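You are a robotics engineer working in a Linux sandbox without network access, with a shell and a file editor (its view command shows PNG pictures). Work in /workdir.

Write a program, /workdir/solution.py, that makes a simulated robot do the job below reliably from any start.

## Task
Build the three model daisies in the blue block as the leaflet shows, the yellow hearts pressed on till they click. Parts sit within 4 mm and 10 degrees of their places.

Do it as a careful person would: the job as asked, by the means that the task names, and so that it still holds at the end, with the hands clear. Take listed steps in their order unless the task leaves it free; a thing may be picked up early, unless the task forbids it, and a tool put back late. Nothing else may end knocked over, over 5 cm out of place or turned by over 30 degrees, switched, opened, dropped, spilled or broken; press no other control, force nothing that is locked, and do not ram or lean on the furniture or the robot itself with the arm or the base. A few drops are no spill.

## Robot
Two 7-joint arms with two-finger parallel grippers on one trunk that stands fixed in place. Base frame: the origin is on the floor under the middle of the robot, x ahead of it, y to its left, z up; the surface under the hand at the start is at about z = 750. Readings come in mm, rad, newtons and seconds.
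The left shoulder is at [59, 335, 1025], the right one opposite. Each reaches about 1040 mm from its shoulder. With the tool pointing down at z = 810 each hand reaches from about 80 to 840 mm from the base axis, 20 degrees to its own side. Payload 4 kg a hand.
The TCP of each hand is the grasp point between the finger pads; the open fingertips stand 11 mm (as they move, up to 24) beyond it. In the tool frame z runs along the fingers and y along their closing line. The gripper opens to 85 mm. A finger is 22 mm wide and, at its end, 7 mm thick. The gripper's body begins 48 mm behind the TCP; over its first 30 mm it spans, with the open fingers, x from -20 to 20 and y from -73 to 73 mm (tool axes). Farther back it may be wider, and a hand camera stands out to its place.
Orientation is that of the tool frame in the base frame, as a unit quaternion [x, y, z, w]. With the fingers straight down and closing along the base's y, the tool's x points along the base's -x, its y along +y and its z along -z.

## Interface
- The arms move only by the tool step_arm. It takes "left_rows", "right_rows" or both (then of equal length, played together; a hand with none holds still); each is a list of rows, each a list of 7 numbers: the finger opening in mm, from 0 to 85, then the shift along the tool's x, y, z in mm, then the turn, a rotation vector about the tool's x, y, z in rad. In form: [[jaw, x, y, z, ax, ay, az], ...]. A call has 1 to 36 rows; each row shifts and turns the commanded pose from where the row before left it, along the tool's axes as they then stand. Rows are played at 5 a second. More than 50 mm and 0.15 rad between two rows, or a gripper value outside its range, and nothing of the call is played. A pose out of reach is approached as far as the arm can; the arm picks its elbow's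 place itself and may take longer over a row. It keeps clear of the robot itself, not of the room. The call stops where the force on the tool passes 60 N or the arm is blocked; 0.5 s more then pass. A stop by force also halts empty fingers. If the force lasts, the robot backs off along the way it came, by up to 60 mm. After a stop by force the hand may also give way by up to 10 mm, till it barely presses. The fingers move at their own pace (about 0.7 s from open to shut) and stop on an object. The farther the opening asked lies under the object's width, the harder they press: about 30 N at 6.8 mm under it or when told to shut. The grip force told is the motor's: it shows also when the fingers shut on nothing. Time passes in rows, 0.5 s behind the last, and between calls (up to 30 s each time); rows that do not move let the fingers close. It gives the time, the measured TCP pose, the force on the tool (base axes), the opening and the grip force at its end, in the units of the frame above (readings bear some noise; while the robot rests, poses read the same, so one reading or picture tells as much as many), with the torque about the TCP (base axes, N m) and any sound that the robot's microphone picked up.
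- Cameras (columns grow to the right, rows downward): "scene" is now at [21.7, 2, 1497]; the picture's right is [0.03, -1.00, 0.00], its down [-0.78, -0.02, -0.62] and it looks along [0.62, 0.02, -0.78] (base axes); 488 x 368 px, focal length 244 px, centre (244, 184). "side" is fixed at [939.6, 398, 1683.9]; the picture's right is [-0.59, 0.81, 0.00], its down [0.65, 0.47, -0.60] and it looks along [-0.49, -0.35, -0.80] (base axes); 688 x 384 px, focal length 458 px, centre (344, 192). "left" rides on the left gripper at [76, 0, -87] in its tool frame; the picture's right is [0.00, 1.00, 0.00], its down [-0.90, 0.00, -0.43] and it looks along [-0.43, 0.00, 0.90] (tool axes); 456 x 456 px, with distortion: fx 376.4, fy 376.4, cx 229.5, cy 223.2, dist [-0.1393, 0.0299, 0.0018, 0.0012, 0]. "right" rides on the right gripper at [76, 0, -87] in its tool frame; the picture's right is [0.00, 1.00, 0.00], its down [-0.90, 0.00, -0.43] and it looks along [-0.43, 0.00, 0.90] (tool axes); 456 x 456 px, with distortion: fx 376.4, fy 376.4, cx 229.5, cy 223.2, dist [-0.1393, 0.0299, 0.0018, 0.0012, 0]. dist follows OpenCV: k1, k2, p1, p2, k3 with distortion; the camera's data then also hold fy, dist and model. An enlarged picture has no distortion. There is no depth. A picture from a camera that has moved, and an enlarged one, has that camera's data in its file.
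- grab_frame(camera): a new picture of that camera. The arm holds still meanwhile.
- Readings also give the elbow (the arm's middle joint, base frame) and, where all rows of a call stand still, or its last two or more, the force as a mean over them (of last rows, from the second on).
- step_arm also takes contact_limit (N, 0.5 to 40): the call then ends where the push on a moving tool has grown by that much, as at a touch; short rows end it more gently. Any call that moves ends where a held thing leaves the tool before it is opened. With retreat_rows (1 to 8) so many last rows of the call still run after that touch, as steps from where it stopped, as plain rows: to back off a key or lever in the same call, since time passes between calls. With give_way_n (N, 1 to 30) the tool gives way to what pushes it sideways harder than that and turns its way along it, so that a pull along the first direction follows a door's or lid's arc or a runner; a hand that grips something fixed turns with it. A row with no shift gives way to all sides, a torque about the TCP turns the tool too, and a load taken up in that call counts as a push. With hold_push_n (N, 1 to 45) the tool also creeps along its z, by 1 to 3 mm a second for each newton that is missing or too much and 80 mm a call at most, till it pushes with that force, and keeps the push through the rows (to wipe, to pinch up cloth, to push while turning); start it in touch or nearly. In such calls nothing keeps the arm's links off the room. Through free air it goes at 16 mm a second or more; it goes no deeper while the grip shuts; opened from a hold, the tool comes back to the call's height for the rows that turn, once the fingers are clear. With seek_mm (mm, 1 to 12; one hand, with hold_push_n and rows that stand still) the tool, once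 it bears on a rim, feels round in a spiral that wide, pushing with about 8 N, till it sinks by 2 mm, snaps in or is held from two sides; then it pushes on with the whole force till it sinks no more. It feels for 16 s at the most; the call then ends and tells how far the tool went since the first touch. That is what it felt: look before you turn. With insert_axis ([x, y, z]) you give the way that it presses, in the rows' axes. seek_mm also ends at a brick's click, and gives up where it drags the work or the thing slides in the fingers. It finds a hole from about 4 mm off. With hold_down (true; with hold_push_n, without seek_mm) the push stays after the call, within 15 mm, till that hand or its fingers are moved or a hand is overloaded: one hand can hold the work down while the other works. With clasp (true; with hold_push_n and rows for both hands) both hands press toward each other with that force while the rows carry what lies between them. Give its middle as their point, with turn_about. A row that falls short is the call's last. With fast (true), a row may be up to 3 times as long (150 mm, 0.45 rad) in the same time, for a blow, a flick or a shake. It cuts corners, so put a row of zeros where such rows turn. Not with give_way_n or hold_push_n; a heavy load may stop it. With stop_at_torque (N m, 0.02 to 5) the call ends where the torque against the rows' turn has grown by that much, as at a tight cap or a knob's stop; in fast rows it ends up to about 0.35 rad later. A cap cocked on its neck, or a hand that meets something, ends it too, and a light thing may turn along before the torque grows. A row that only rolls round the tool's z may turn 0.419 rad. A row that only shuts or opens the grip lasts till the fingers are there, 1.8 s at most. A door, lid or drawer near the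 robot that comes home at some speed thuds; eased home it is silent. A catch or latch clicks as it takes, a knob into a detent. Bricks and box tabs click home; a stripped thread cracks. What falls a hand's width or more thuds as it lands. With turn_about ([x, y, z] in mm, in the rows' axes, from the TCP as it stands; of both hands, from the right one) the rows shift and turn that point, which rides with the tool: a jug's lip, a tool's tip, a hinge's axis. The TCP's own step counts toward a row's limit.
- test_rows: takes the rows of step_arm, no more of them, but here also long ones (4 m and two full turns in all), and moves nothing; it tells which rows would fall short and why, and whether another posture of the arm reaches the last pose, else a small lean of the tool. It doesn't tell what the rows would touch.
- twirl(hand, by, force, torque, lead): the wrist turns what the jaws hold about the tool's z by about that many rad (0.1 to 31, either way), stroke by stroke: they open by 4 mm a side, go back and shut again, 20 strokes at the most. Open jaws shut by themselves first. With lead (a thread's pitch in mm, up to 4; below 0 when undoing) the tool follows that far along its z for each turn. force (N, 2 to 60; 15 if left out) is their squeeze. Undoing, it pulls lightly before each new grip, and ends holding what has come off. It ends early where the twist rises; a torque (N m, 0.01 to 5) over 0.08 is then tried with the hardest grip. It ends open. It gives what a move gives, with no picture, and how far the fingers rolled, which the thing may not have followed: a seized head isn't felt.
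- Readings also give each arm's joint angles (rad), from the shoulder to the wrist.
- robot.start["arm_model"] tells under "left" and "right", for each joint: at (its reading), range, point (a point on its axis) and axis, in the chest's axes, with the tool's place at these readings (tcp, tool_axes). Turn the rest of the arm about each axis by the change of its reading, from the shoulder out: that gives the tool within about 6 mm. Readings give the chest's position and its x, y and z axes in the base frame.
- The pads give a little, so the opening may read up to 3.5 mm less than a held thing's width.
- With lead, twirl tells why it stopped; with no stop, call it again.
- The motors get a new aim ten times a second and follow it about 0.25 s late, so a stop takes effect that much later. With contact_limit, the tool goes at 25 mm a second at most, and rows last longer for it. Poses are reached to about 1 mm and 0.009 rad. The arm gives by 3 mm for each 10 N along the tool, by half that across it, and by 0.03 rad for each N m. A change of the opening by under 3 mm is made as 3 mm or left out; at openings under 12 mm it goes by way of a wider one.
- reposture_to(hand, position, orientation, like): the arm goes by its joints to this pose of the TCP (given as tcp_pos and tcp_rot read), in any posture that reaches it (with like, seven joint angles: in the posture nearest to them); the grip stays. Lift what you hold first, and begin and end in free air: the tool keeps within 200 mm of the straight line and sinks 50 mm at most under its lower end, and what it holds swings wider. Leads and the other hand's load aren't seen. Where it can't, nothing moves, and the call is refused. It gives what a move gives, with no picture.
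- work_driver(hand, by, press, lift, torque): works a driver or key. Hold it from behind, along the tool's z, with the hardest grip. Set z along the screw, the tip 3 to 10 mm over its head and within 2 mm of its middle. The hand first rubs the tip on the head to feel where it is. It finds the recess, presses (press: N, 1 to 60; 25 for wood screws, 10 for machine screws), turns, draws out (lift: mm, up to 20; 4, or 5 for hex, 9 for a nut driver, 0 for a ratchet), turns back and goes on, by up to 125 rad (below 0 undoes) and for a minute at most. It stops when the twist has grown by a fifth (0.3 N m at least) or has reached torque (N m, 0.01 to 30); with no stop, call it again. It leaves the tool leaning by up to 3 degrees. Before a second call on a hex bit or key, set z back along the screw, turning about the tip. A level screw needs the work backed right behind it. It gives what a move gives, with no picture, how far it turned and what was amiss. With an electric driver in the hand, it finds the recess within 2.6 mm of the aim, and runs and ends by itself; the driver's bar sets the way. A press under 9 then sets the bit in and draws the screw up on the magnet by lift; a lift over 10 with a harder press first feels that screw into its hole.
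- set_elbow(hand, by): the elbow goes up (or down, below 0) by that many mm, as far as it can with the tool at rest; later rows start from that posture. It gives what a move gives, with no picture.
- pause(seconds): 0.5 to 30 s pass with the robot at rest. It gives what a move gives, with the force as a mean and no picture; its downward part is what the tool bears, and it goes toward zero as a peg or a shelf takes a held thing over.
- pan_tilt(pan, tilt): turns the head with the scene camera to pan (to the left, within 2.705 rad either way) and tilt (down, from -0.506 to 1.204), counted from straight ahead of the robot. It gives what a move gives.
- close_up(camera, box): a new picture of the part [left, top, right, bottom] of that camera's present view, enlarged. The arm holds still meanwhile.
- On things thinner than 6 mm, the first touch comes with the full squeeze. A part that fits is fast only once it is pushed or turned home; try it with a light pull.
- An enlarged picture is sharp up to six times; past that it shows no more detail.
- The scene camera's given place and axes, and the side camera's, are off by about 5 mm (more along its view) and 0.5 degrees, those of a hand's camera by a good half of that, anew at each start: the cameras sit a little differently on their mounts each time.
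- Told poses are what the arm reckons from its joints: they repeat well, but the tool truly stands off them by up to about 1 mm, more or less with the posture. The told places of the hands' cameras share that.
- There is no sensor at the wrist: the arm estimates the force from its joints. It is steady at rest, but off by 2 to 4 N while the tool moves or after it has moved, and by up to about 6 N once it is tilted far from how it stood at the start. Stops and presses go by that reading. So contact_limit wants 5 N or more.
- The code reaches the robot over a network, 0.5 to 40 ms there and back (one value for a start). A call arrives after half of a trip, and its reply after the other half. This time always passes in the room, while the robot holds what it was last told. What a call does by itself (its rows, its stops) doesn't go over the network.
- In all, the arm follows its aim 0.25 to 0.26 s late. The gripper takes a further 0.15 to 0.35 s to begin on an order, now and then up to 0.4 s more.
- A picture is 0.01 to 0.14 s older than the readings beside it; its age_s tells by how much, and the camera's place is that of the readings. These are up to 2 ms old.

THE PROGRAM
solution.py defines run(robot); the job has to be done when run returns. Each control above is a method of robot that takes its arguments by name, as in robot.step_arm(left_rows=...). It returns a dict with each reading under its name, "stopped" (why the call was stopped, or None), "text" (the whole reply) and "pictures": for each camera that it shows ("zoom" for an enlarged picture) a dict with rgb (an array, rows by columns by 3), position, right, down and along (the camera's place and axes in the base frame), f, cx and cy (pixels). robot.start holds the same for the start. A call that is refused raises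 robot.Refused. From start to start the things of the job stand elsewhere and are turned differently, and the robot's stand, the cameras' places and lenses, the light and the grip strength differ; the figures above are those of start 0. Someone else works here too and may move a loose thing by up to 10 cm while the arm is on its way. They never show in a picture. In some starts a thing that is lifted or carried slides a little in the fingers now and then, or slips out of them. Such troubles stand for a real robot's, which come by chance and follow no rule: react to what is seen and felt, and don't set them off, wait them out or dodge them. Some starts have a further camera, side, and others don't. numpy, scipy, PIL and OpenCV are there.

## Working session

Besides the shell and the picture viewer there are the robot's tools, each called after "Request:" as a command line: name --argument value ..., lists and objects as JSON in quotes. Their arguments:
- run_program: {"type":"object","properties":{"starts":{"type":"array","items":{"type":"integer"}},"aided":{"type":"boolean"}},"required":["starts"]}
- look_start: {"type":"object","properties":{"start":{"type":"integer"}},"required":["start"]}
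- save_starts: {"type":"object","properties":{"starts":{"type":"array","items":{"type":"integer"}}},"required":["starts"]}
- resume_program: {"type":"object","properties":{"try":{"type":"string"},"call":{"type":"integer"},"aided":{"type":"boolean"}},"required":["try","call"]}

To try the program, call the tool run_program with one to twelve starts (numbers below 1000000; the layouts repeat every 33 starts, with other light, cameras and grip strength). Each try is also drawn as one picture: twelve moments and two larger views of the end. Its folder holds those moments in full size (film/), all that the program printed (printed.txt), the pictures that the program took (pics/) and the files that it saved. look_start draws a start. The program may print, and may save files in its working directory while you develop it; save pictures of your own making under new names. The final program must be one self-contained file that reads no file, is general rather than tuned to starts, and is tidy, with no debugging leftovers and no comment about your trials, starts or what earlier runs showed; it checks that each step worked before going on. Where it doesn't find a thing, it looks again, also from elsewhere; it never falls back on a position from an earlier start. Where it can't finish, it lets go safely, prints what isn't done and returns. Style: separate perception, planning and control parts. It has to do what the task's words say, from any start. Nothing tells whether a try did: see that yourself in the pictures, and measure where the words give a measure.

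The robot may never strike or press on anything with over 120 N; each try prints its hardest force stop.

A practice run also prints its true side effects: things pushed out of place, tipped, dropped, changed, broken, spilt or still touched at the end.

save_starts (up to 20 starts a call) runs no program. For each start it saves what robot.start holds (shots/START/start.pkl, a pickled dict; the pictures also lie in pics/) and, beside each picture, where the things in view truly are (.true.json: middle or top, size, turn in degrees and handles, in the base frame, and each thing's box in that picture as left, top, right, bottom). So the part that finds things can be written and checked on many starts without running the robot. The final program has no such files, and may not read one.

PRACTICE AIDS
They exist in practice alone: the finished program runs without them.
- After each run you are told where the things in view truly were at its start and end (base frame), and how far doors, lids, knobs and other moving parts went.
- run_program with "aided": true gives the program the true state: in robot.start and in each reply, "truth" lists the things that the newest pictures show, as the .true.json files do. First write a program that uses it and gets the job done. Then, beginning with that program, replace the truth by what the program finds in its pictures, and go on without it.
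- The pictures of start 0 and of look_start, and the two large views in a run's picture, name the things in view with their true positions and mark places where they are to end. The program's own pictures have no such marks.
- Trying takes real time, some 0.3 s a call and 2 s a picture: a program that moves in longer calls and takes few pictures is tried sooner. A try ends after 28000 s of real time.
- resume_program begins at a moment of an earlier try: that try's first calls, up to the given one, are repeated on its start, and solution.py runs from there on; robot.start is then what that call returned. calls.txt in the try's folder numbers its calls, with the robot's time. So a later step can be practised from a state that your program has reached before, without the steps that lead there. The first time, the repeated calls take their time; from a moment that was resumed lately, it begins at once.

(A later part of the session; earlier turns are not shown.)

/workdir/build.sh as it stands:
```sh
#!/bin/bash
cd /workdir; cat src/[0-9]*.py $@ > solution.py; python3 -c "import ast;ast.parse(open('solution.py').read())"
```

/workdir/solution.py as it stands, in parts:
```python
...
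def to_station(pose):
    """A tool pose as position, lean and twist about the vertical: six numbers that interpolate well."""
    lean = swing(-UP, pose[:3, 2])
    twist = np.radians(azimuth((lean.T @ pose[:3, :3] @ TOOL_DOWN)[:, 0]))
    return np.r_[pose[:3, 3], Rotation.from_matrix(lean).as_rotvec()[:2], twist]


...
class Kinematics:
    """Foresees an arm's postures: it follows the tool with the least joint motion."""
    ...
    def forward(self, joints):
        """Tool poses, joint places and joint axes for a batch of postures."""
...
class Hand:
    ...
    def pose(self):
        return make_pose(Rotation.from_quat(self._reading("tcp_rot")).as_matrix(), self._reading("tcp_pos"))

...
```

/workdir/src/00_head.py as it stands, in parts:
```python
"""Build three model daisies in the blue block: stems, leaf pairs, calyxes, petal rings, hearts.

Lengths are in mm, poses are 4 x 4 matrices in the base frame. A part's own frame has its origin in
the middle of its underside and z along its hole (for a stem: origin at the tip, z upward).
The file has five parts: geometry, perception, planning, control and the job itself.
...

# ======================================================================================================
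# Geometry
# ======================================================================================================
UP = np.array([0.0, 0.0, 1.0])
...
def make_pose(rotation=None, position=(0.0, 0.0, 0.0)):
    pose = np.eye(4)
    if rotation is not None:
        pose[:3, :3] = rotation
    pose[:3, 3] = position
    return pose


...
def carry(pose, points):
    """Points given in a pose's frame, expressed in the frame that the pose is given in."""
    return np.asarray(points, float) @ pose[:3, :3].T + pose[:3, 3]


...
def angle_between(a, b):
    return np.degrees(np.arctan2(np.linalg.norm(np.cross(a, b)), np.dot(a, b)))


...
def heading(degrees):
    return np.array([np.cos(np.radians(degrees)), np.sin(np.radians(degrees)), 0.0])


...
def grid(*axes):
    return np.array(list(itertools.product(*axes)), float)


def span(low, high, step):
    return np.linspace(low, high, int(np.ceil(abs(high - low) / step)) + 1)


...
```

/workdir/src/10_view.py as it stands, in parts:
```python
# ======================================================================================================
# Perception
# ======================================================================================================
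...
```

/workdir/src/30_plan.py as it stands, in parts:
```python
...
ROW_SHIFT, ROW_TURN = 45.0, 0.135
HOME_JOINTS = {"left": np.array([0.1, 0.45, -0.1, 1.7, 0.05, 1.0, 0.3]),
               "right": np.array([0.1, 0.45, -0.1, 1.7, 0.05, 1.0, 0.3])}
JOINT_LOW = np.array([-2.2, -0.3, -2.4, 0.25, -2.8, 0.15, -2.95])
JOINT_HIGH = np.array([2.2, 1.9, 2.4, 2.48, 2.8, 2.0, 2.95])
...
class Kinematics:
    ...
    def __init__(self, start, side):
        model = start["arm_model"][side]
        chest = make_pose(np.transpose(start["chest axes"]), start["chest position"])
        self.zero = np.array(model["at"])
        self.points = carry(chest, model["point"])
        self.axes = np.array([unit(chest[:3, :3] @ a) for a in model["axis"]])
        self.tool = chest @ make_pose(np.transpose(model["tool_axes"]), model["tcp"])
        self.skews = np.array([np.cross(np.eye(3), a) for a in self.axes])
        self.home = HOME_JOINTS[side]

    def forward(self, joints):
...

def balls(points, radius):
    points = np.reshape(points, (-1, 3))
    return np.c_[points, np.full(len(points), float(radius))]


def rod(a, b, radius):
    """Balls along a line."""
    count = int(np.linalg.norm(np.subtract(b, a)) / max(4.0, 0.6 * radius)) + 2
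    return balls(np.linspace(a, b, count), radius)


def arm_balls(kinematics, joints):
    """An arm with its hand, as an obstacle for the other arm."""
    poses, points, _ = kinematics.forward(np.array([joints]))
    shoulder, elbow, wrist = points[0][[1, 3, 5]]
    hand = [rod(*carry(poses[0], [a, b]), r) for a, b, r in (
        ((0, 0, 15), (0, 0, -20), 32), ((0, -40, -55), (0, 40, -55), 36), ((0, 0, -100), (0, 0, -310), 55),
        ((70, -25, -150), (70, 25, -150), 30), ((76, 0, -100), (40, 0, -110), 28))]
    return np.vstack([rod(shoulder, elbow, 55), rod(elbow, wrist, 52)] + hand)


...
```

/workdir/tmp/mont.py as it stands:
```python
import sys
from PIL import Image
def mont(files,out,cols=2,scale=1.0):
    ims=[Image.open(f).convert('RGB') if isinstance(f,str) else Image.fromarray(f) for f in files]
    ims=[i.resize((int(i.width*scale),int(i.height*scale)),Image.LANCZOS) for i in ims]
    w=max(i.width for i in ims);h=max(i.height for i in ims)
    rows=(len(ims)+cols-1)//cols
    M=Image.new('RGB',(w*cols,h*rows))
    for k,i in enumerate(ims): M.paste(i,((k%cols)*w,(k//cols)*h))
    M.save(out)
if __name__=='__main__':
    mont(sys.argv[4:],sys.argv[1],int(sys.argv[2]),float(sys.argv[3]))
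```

View /workdir/tmp/m.png

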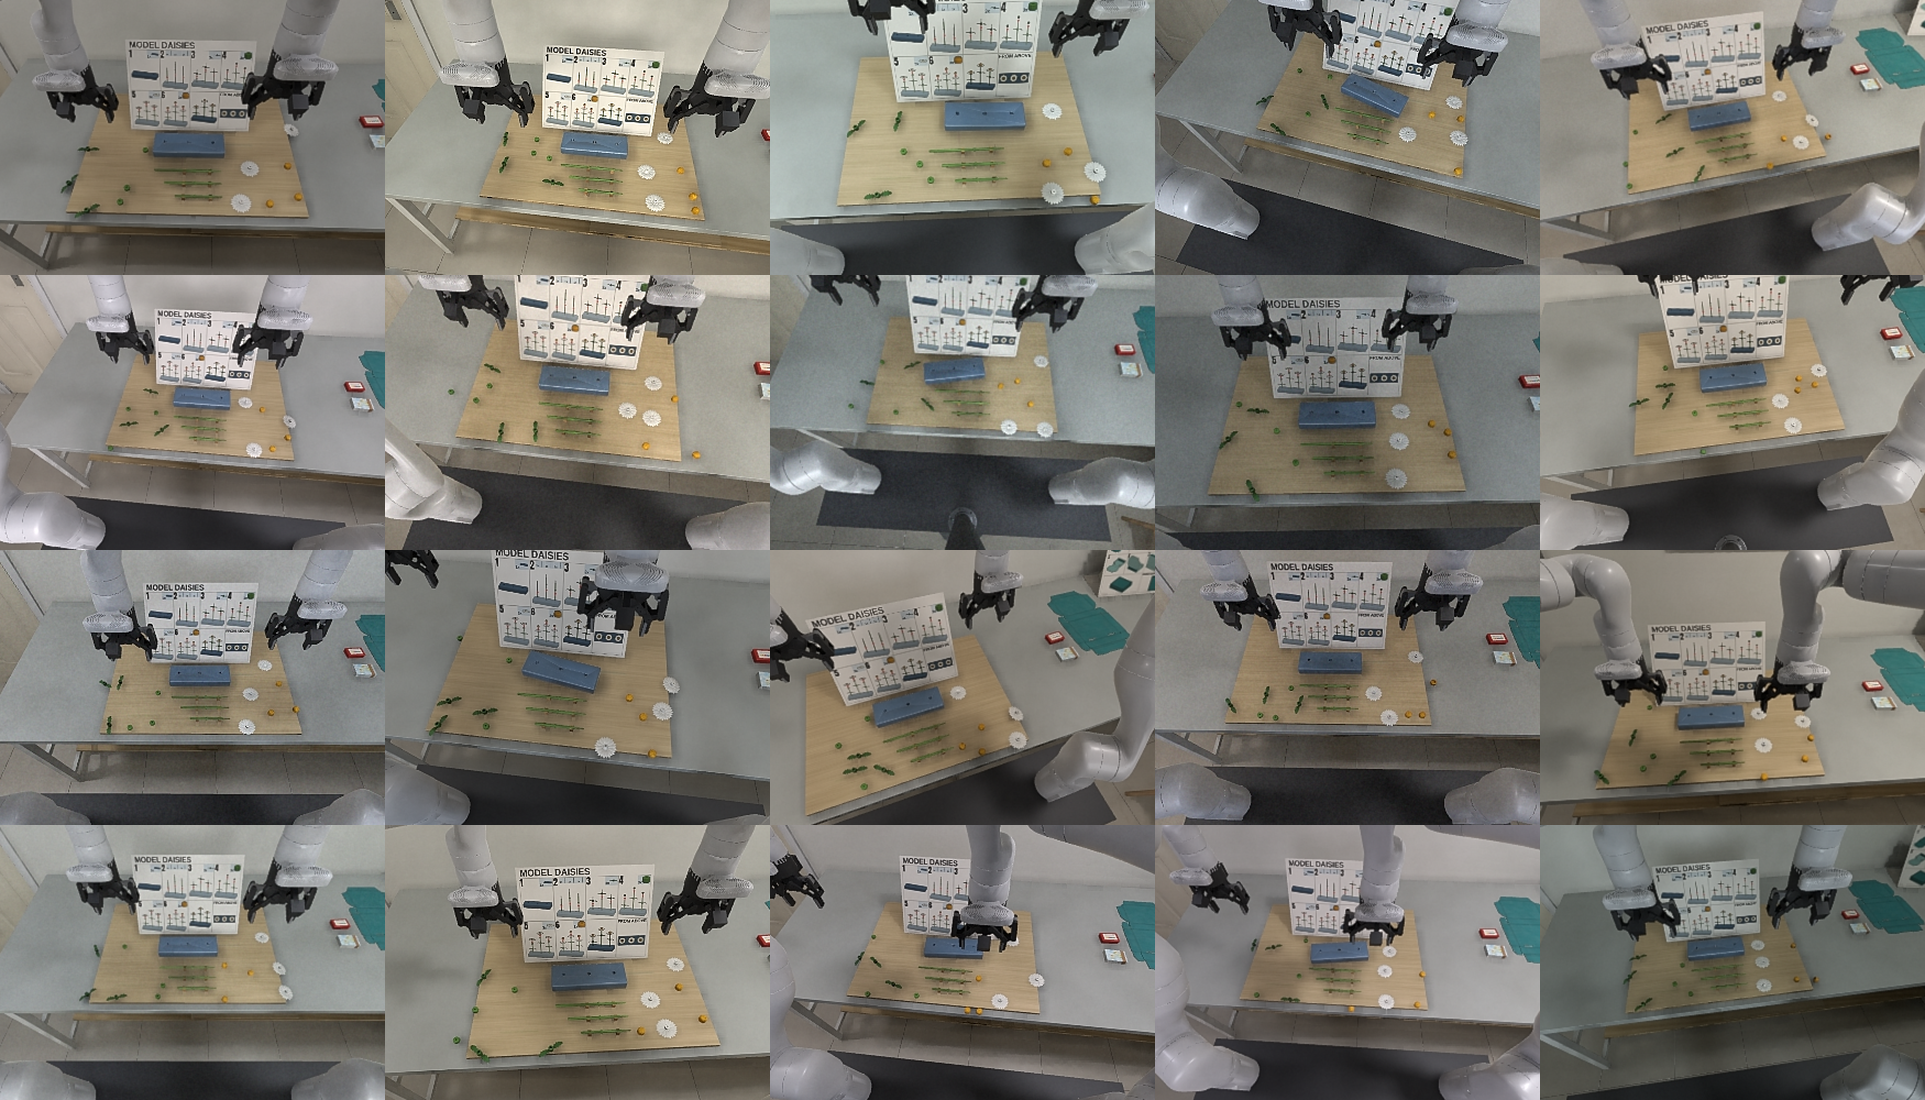

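```bash
cd /workdir && ./build.sh && cat > tmp/t.py <<'E'
import sys,pickle; sys.path.insert(0,'/workdir')
from solution import *
np.set_printoptions(precision=2,suppress=True,linewidth=200)
st=pickle.load(open('/workdir/shots/0/start.pkl','rb'))
for side in ('left','right'):
    k=Kinematics(st,side)
    print(side, np.array(st['arm_model'][side]['range']).T)
    for q in ([0.1,0.45,-0.1,1.7,0.05,1.0,0.3],[0.8,0.3,0,1.6,0,1.25,0.3],[-0.8,0.3,0,1.6,0,1.25,0.3],[-0.8,0.1,0,1.7,0,1.34,0.]):
        P,pts,_=k.forward(np.array([q]))
        s=to_station(P[0]); print(q,s[:3],np.degrees(s[3:]),'elbow',pts[0][3])
for i in range(20):
    st=pickle.load(open(f'/workdir/shots/{i}/start.pkl','rb'))
    print(i,st['left_tcp_pos'],st['right_tcp_pos'],st['chest position'],st['head pan, tilt'],round(st['pictures']['scene']['f']),round(st['pictures']['left']['f']),st['pictures']['left']['rgb'].shape,st['pictures']['scene']['rgb'].shape)
E
python3 tmp/t.py; ls runs/007_start0/pics/*zoom.png | head -3; python3 tmp/mont.py tmp/m.png 2 2 $(ls runs/007_start0/pics/*zoom.png | sed -n 2p) $(ls runs/003_start0/pics/*zoom.png | sed -n 15p)
```

```text
left [[-3.05 -2.2  -3.05  0.03 -3.05 -2.04 -3.05]
 [ 3.05  2.2   3.05  2.53  3.05  2.04  3.05]]
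[0.1, 0.45, -0.1, 1.7, 0.05, 1.0, 0.3] [495.92 253.51 923.37] [ -0.01   0.35 150.38] elbow [ 241.86  317.15 1404.07]
[0.8, 0.3, 0, 1.6, 0, 1.25, 0.3] [ 350.95   28.41 1015.66] [  0.35   0.33 117.  ] elbow [ 150.29  244.49 1426.89]
[-0.8, 0.3, 0, 1.6, 0, 1.25, 0.3] [ 352.65  629.79 1015.66] [  -0.34    0.34 -151.33] elbow [ 142.53  422.91 1426.89]
[-0.8, 0.1, 0, 1.7, 0, 1.34, 0.0] [ 303.51  579.15 1062.54] [   0.07   -0.06 -134.14] elbow [  85.18  363.81 1443.57]
right [[-3.05 -2.2  -3.05  0.03 -3.05 -2.04 -3.05]
 [ 3.05  2.2   3.05  2.53  3.05  2.04  3.05]]
[0.1, 0.45, -0.1, 1.7, 0.05, 1.0, 0.3] [ 496.25 -253.27  923.36] [   0.01    0.35 -150.33] elbow [ 242.08 -317.15 1404.05]
[0.8, 0.3, 0, 1.6, 0, 1.25, 0.3] [ 351.06  -28.23 1015.67] [  -0.35    0.34 -116.95] elbow [ 150.45 -244.58 1426.88]
[-0.8, 0.3, 0, 1.6, 0, 1.25, 0.3] [ 353.25 -629.79 1015.67] [  0.35   0.34 151.38] elbow [ 142.86 -422.95 1426.88]
[-0.8, 0.1, 0, 1.7, 0, 1.34, 0.0] [ 304.04 -579.2  1062.56] [ -0.07  -0.06 134.19] elbow [  85.47 -363.91 1443.57]
0 [480.7, 253.5, 1021.0] [430.5, -161.7, 1092.7] [-0.1, -0.1, 1024.9] [0.026, 0.901] 244 376 (456, 456, 3) (368, 488, 3)
1 [406.1, 215.7, 1112.2] [420.7, -186.2, 1116.5] [0.0, -0.1, 1024.9] [0.112, 0.866] 239 376 (456, 456, 3) (368, 488, 3)
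2 [449.1, 99.9, 1106.2] [465.7, -281.6, 1014.3] [-0.1, -0.1, 1024.6] [-0.047, 1.108] 249 376 (456, 456, 3) (368, 488, 3)
3 [413.9, 200.2, 1097.7] [446.7, -109.4, 1061.0] [0.0, 0.1, 1024.8] [0.26, 1.101] 220 376 (456, 456, 3) (368, 488, 3)
4 [446.1, 110.9, 1057.1] [455.9, -294.4, 1030.4] [-0.0, 0.2, 1024.8] [-0.204, 1.063] 203 376 (456, 456, 3) (368, 488, 3)
5 [490.6, 232.4, 1061.6] [443.6, -121.4, 1118.9] [-0.0, -0.2, 1024.9] [0.093, 0.993] 196 376 (456, 456, 3) (368, 488, 3)
6 [458.5, 292.1, 1034.9] [446.1, -113.5, 1049.4] [0.1, 0.1, 1024.8] [0.124, 1.122] 223 376 (456, 456, 3) (368, 488, 3)
7 [459.2, 290.8, 1096.5] [429.5, -165.2, 1063.9] [0.1, 0.1, 1024.9] [0.044, 1.201] 186 376 (456, 456, 3) (368, 488, 3)
8 [508.9, 192.1, 1020.3] [519.2, -161.4, 1034.5] [0.1, -0.0, 1024.9] [-0.014, 1.011] 249 376 (456, 456, 3) (368, 488, 3)
9 [541.0, 56.9, 1100.0] [445.8, -380.5, 1111.9] [-0.1, -0.0, 1024.9] [-0.136, 1.147] 212 376 (456, 456, 3) (368, 488, 3)
10 [432.4, 158.5, 1059.6] [477.3, -259.4, 1055.4] [-0.1, -0.0, 1024.9] [0.0, 0.983] 211 376 (456, 456, 3) (368, 488, 3)
11 [518.1, 448.8, 1059.2] [375.6, -30.0, 1112.6] [0.0, -0.0, 1024.7] [0.113, 1.065] 246 376 (456, 456, 3) (368, 488, 3)
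12 [417.8, 192.7, 1085.9] [480.2, -253.8, 1050.1] [0.0, -0.1, 1024.8] [-0.337, 1.023] 210 376 (456, 456, 3) (368, 488, 3)
13 [479.3, 256.4, 1029.4] [425.5, -175.2, 1090.4] [-0.2, -0.1, 1024.8] [0.019, 1.077] 213 376 (456, 456, 3) (368, 488, 3)
14 [508.4, 191.8, 1018.3] [430.3, -161.9, 1057.6] [-0.0, -0.0, 1024.8] [-0.07, 0.794] 238 376 (456, 456, 3) (368, 488, 3)
15 [498.1, 217.2, 1056.3] [420.1, -186.1, 1100.3] [-0.2, -0.1, 1024.9] [-0.002, 0.997] 203 376 (456, 456, 3) (368, 488, 3)
16 [518.9, 161.0, 1013.3] [464.4, -282.2, 1059.3] [0.0, 0.1, 1024.7] [-0.054, 0.918] 253 376 (456, 456, 3) (368, 488, 3)
17 [515.2, 535.5, 1041.6] [376.3, -4.1, 1072.4] [-0.0, 0.1, 1024.7] [0.098, 0.984] 205 376 (456, 456, 3) (368, 488, 3)
18 [490.5, 391.0, 1026.7] [373.9, -42.0, 1051.9] [0.1, -0.1, 1024.8] [0.061, 1.033] 189 376 (456, 456, 3) (368, 488, 3)
19 [441.7, 127.6, 1087.8] [403.8, -219.7, 1120.0] [0.2, 0.1, 1024.7] [-0.136, 0.951] 202 376 (456, 456, 3) (368, 488, 3)
runs/007_start0/pics/025_zoom.png
runs/007_start0/pics/029_zoom.png
runs/007_start0/pics/030_zoom.png
```

View /workdir/tmp/m.png

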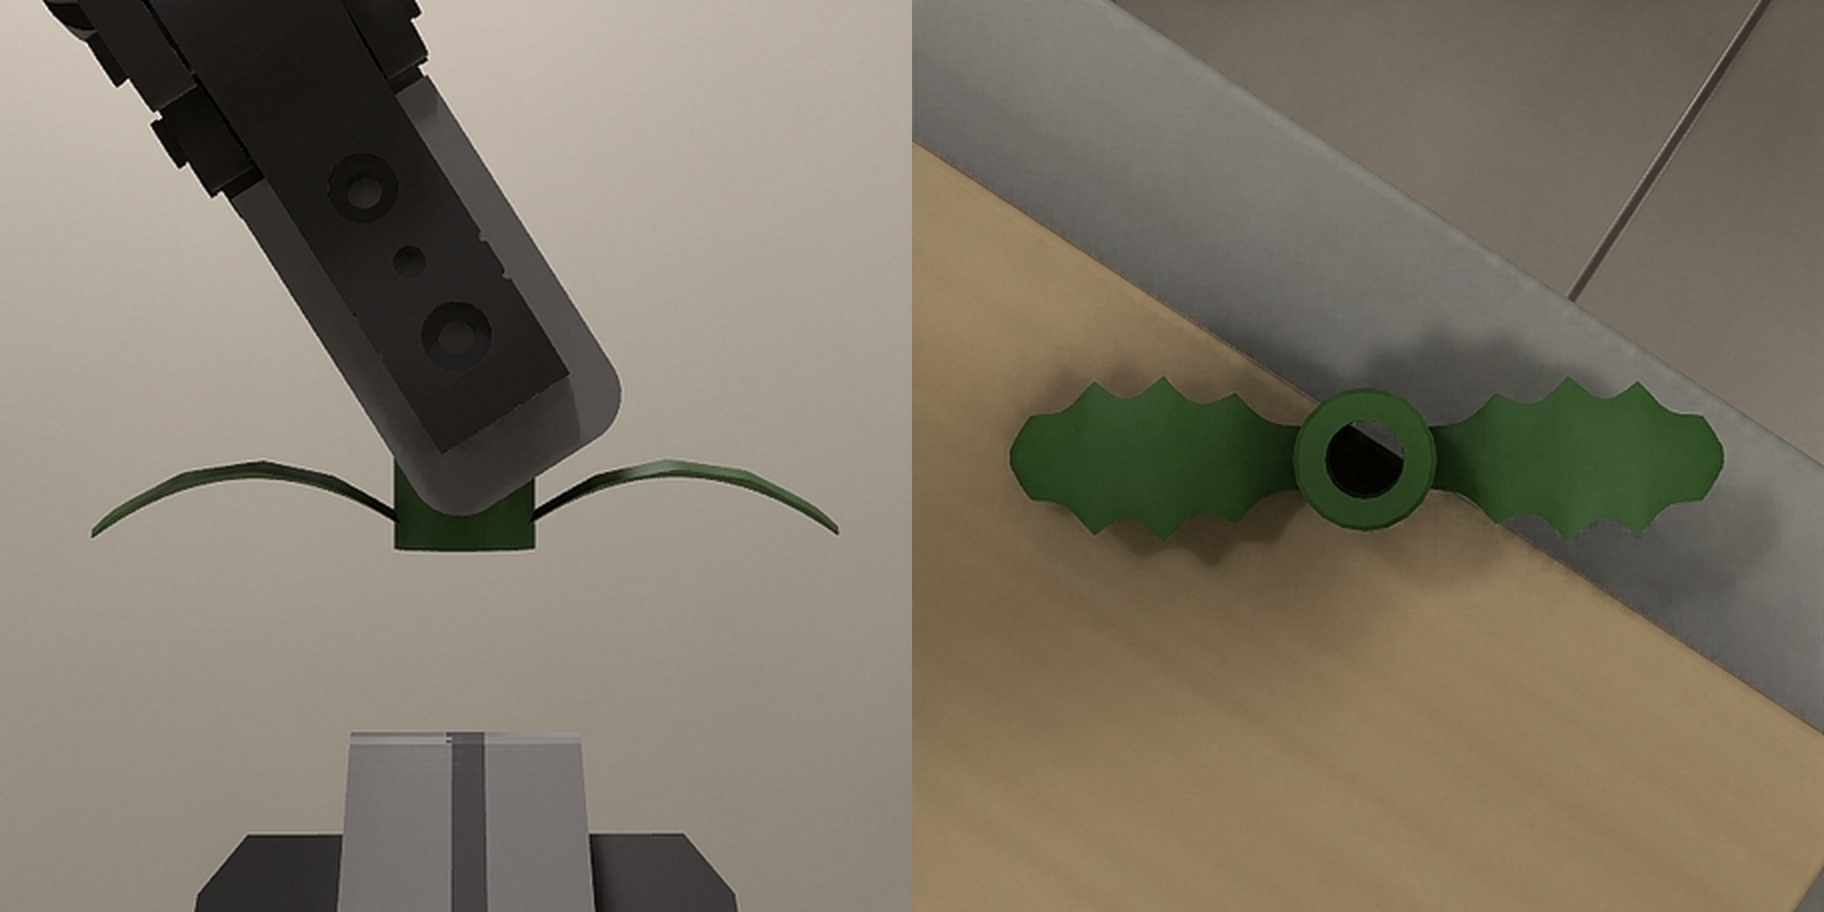

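```bash
cd /workdir && cat > src/05_shapes.py <<'E'
# ======================================================================================================
# The kit
# ======================================================================================================

def lathe(*profile, sides=36):
    """The corners of a convex turned solid, from (radius, z) pairs."""
    return np.array([r * heading(a) + z * UP for r, z in profile for a in np.arange(sides) * 360 / sides])


def balls(points, radius):
    """Obstacles are kept as balls: rows of x, y, z and radius."""
    points = np.reshape(points, (-1, 3))
    return np.c_[points, np.full(len(points), float(radius))]


def rod(a, b, radius):
    """Balls along a line."""
    count = int(np.linalg.norm(np.subtract(b, a)) / max(3.0, 0.6 * radius)) + 2
    return balls(np.linspace(a, b, count), radius)


@dataclass(eq=False)
class Shape:
    """A kind of thing, made up of convex solids."""
    name: str
    colour: str
    solids: list
    width: float = 0.0                          # between the pads
    bands: tuple = ()                           # stretches of the axis that the pads may hold
    seat: float = 0.0                           # how far its underside ends under the stem's tip
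    rims: tuple = ()                            # mouths of its hole: radius, z, facing up (1) or down (-1)
    finger_floor: float = -np.inf               # the fingers must stay this far over its underside
    is_round: bool = True

    def __post_init__(self):
        self.points = np.vstack(self.solids)
        self.bounds = (self.points.min(0), self.points.max(0))
        self.height = self.bounds[1][2]
        self.radius = np.linalg.norm(self.points[:, :2], axis=1).max()
        self.middle = UP * self.height / 2


def wing_solids():
    """Both wings of a leaf pair, in short slices; each rib is distance from the hub's axis, half width, z."""
    ribs = [(6, 3.2, 2.8), (10, 3.9, 5.2), (13.4, 6.4, 6.9), (17, 6.0, 7.9), (20.7, 8.1, 8.2), (24, 6.2, 7.9),
            (27.9, 7.7, 6.8), (31, 4.8, 5.3), (35, 4.2, 3.1), (37.2, 1.0, 1.6)]
    sections = [grid([x], (-w, w), (z - 0.5, z + 0.5)) for x, w, z in ribs]
    return [np.vstack(pair) * (side, 1, 1) for side in (1, -1) for pair in zip(sections, sections[1:])]


def stem_shape(size, length):
    shoulder, collar = length - CALYX.seat, length - LEAF.seat
    solids = [lathe((2.0, 0), (3.5, 2), (3.5, shoulder), sides=24),
              lathe((3.5, collar - 6.5), (6, collar - 2), (6, collar), sides=24),
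              lathe((2, shoulder), (2, length - 2), (1.1, length), sides=24)]
    spots = [spot for spot in (length - 60, length - 139) if 60 < spot < 125]
    return Shape(f"{size} stem", "green", solids, 7.0, tuple((spot - 14, spot + 14) for spot in spots))


LEAF = Shape("leaf pair", "green", [lathe((7, 0), (7, 14))] + wing_solids(), 14.0, ((0.5, 14),), 82.0,
             ((3.9, 14, 1), (3.9, 0, -1)), is_round=False)
CALYX = Shape("calyx", "green", [lathe((7.2, 0), (8.9, 2), (8.9, 11))], 17.8, ((2, 11),), 26.0,
              ((2.3, 11, 1), (2.6, 0, -1)))
RING = Shape("petal ring", "white", [lathe((28.7, 1), (28.7, 2.5)), lathe((6.5, 0), (6.5, 12))], 13.0, ((3, 12),), 15.0,
             ((2.3, 12, 1), (2.6, 0, -1)), finger_floor=4.3)
HEART = Shape("heart", "yellow", [lathe((11, 0), (11, 10.5), (9.7, 13), (6.5, 15), (0, 16))], 22.0, ((0, 11),), 11.0,
              ((7.3, 0, -1),))
FITTINGS = (LEAF, CALYX, RING, HEART)           # in the leaflet's order
STEMS = (stem_shape("short", 141), stem_shape("tall", 211), stem_shape("medium", 176))
HOLES = (78.0, 0.0, -78.0)                      # along the block, from its left end: one for each of STEMS
HOLE_DEPTH = 27.5
BLOCK = Shape("block", "blue", [np.vstack([grid((-118 + a, 118 - a), (-42 + b, 42 - b), (c, 34 - c))
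                                           for a, b, c in ((0, 3, 3), (3, 0, 3), (3, 3, 0), (1.3, 1.3, 1.3))])],
              is_round=False)


@dataclass(eq=False)
class Part:
    shape: Shape
    pose: np.ndarray

    @property
    def middle(self):
        return carry(self.pose, self.shape.middle)

    @property
    def tilt(self):
        return angle_between(self.pose[:3, 2], UP)

    @property
    def lowest(self):
        return carry(self.pose, self.shape.points)[:, 2].min()

    @property
    def balls(self):
        shape = self.shape
        if shape in STEMS:
            collar = shape.height - LEAF.seat - 3
            local = [rod(3.5 * UP, (shape.height - CALYX.seat - 2) * UP, 3.5), balls(collar * UP, 6),
                     rod((shape.height - CALYX.seat) * UP, (shape.height - 2) * UP, 2)]
        elif shape is BLOCK:
            local = [balls(grid(span(-114, 114, 7), span(-38, 38, 7), [30]), 4)]
        elif shape is RING:
            local = [balls(lathe(*((r, 1) for r in (10, 15, 20, 25, 29))), 2), balls(5.5 * UP, 6.5)]
        elif shape is LEAF:
            local = [balls(shape.points, 0.5)]
        else:
            local = [balls(lathe((shape.radius - 3, 3), (shape.radius - 3, shape.height - 3), sides=10), 3)]
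        local = np.vstack(local)
        return np.c_[carry(self.pose, local[:, :3]), local[:, 3]]


@dataclass(eq=False)
class Daisy:
    """One of the three flowers: its hole and the parts that it has so far, the stem first."""
    stem: Shape
    along: float
    parts: list = field(default_factory=list)

    def seat(self, shape):
        """The pose of a fitting that sits in its place, but for its turn about the stem."""
        return self.parts[0].pose @ make_pose(None, (self.stem.height - shape.seat) * UP)


class Scene:
    """What is known of the things on the table."""

    def __init__(self):
        self.block = None
        self.board = None                       # corners of its top
        self.loose = []
        self.daisies = [Daisy(stem, along) for stem, along in zip(STEMS, HOLES)]
        self.fixtures = {"stand": np.vstack([rod((60, side * 330, 740), (60, side * 330, 1000), 62) for side in (1, -1)]
                                            + [rod((0, 0, 740), (0, 0, 1560), 60)])}

    def hole(self, daisy):
        """The pose of a stem that stands in the daisy's hole."""
        return self.block.pose @ make_pose(None, (daisy.along, 0, BLOCK.height - HOLE_DEPTH))

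    def obstacles(self, without=()):
        things = [self.block] + self.loose + [part for daisy in self.daisies for part in daisy.parts]
        return np.vstack([t.balls for t in things if t is not None and t not in without] + list(self.fixtures.values()))


E
python3 - <<'E'
import re
p='/workdir/src/30_plan.py'; s=open(p).read()
a=s.index('def balls(points'); b=s.index('def arm_balls')
s=s[:a]+s[b:]
s=s.replace('''HOME_JOINTS = {"left": np.array([0.1, 0.45, -0.1, 1.7, 0.05, 1.0, 0.3]),
               "right": np.array([0.1, 0.45, -0.1, 1.7, 0.05, 1.0, 0.3])}
''','''HOME_JOINTS = np.array([0.1, 0.45, -0.1, 1.7, 0.05, 1.0, 0.3])       # the arms mirror each other
PARK_JOINTS = np.array([-0.65, 0.12, 0.0, 1.58, 0.0, 1.44, 0.75])
''').replace("        self.home = HOME_JOINTS[side]\n","").replace("self.home","HOME_JOINTS")
open(p,'w').write(s)
p='/workdir/src/00_head.py'; s=open(p).read()
a=s.index('# ======================================================================================================\n# Perception') if '# Perception' in s else None
print(a)
s=s.replace("(for a stem: origin at the tip, z upward)","or shaft")
open(p,'w').write(s)
E
tail -8 src/00_head.py; head -8 src/10_view.py; ./build.sh; cat > tmp/t.py <<'E'
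import sys,pickle; sys.path.insert(0,'/workdir')
from solution import *
np.set_printoptions(precision=2,suppress=True,linewidth=200)
st=pickle.load(open('/workdir/shots/0/start.pkl','rb'))
k=Kinematics(st,'left')
P,pts,_=k.forward(PARK_JOINTS[None]); s=to_station(P[0]); print(s[:3],np.degrees(s[3:]),pts[0][3])
print([ (s.name,s.bands) for s in STEMS])
E
python3 tmp/t.py
```

```text
None
def span(low, high, step):
    return np.linspace(low, high, int(np.ceil(abs(high - low) / step)) + 1)


CAMERA_MOUNT = make_pose(np.array([[0, 1, 0], [-0.9024, 0, -0.4309], [-0.4309, 0, 0.9024]]).T, [76.3, 0, -87])
PAD_HALF, PAD_TIP, PAD_BACK = 11.0, 24.3, -13.2     # finger pads in the tool frame, jaws nearly shut


# ======================================================================================================
# Perception
# ======================================================================================================

class View:
    """An undistorted picture with its camera."""

    def __init__(self, picture, camera=None):
[ 349.12  548.39 1092.54] [  0.06  -0.07 174.29] [  96.62  364.7  1442.65]
[('short stem', ((67, 95),)), ('tall stem', ((58, 86),)), ('medium stem', ((102, 130),))]
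```

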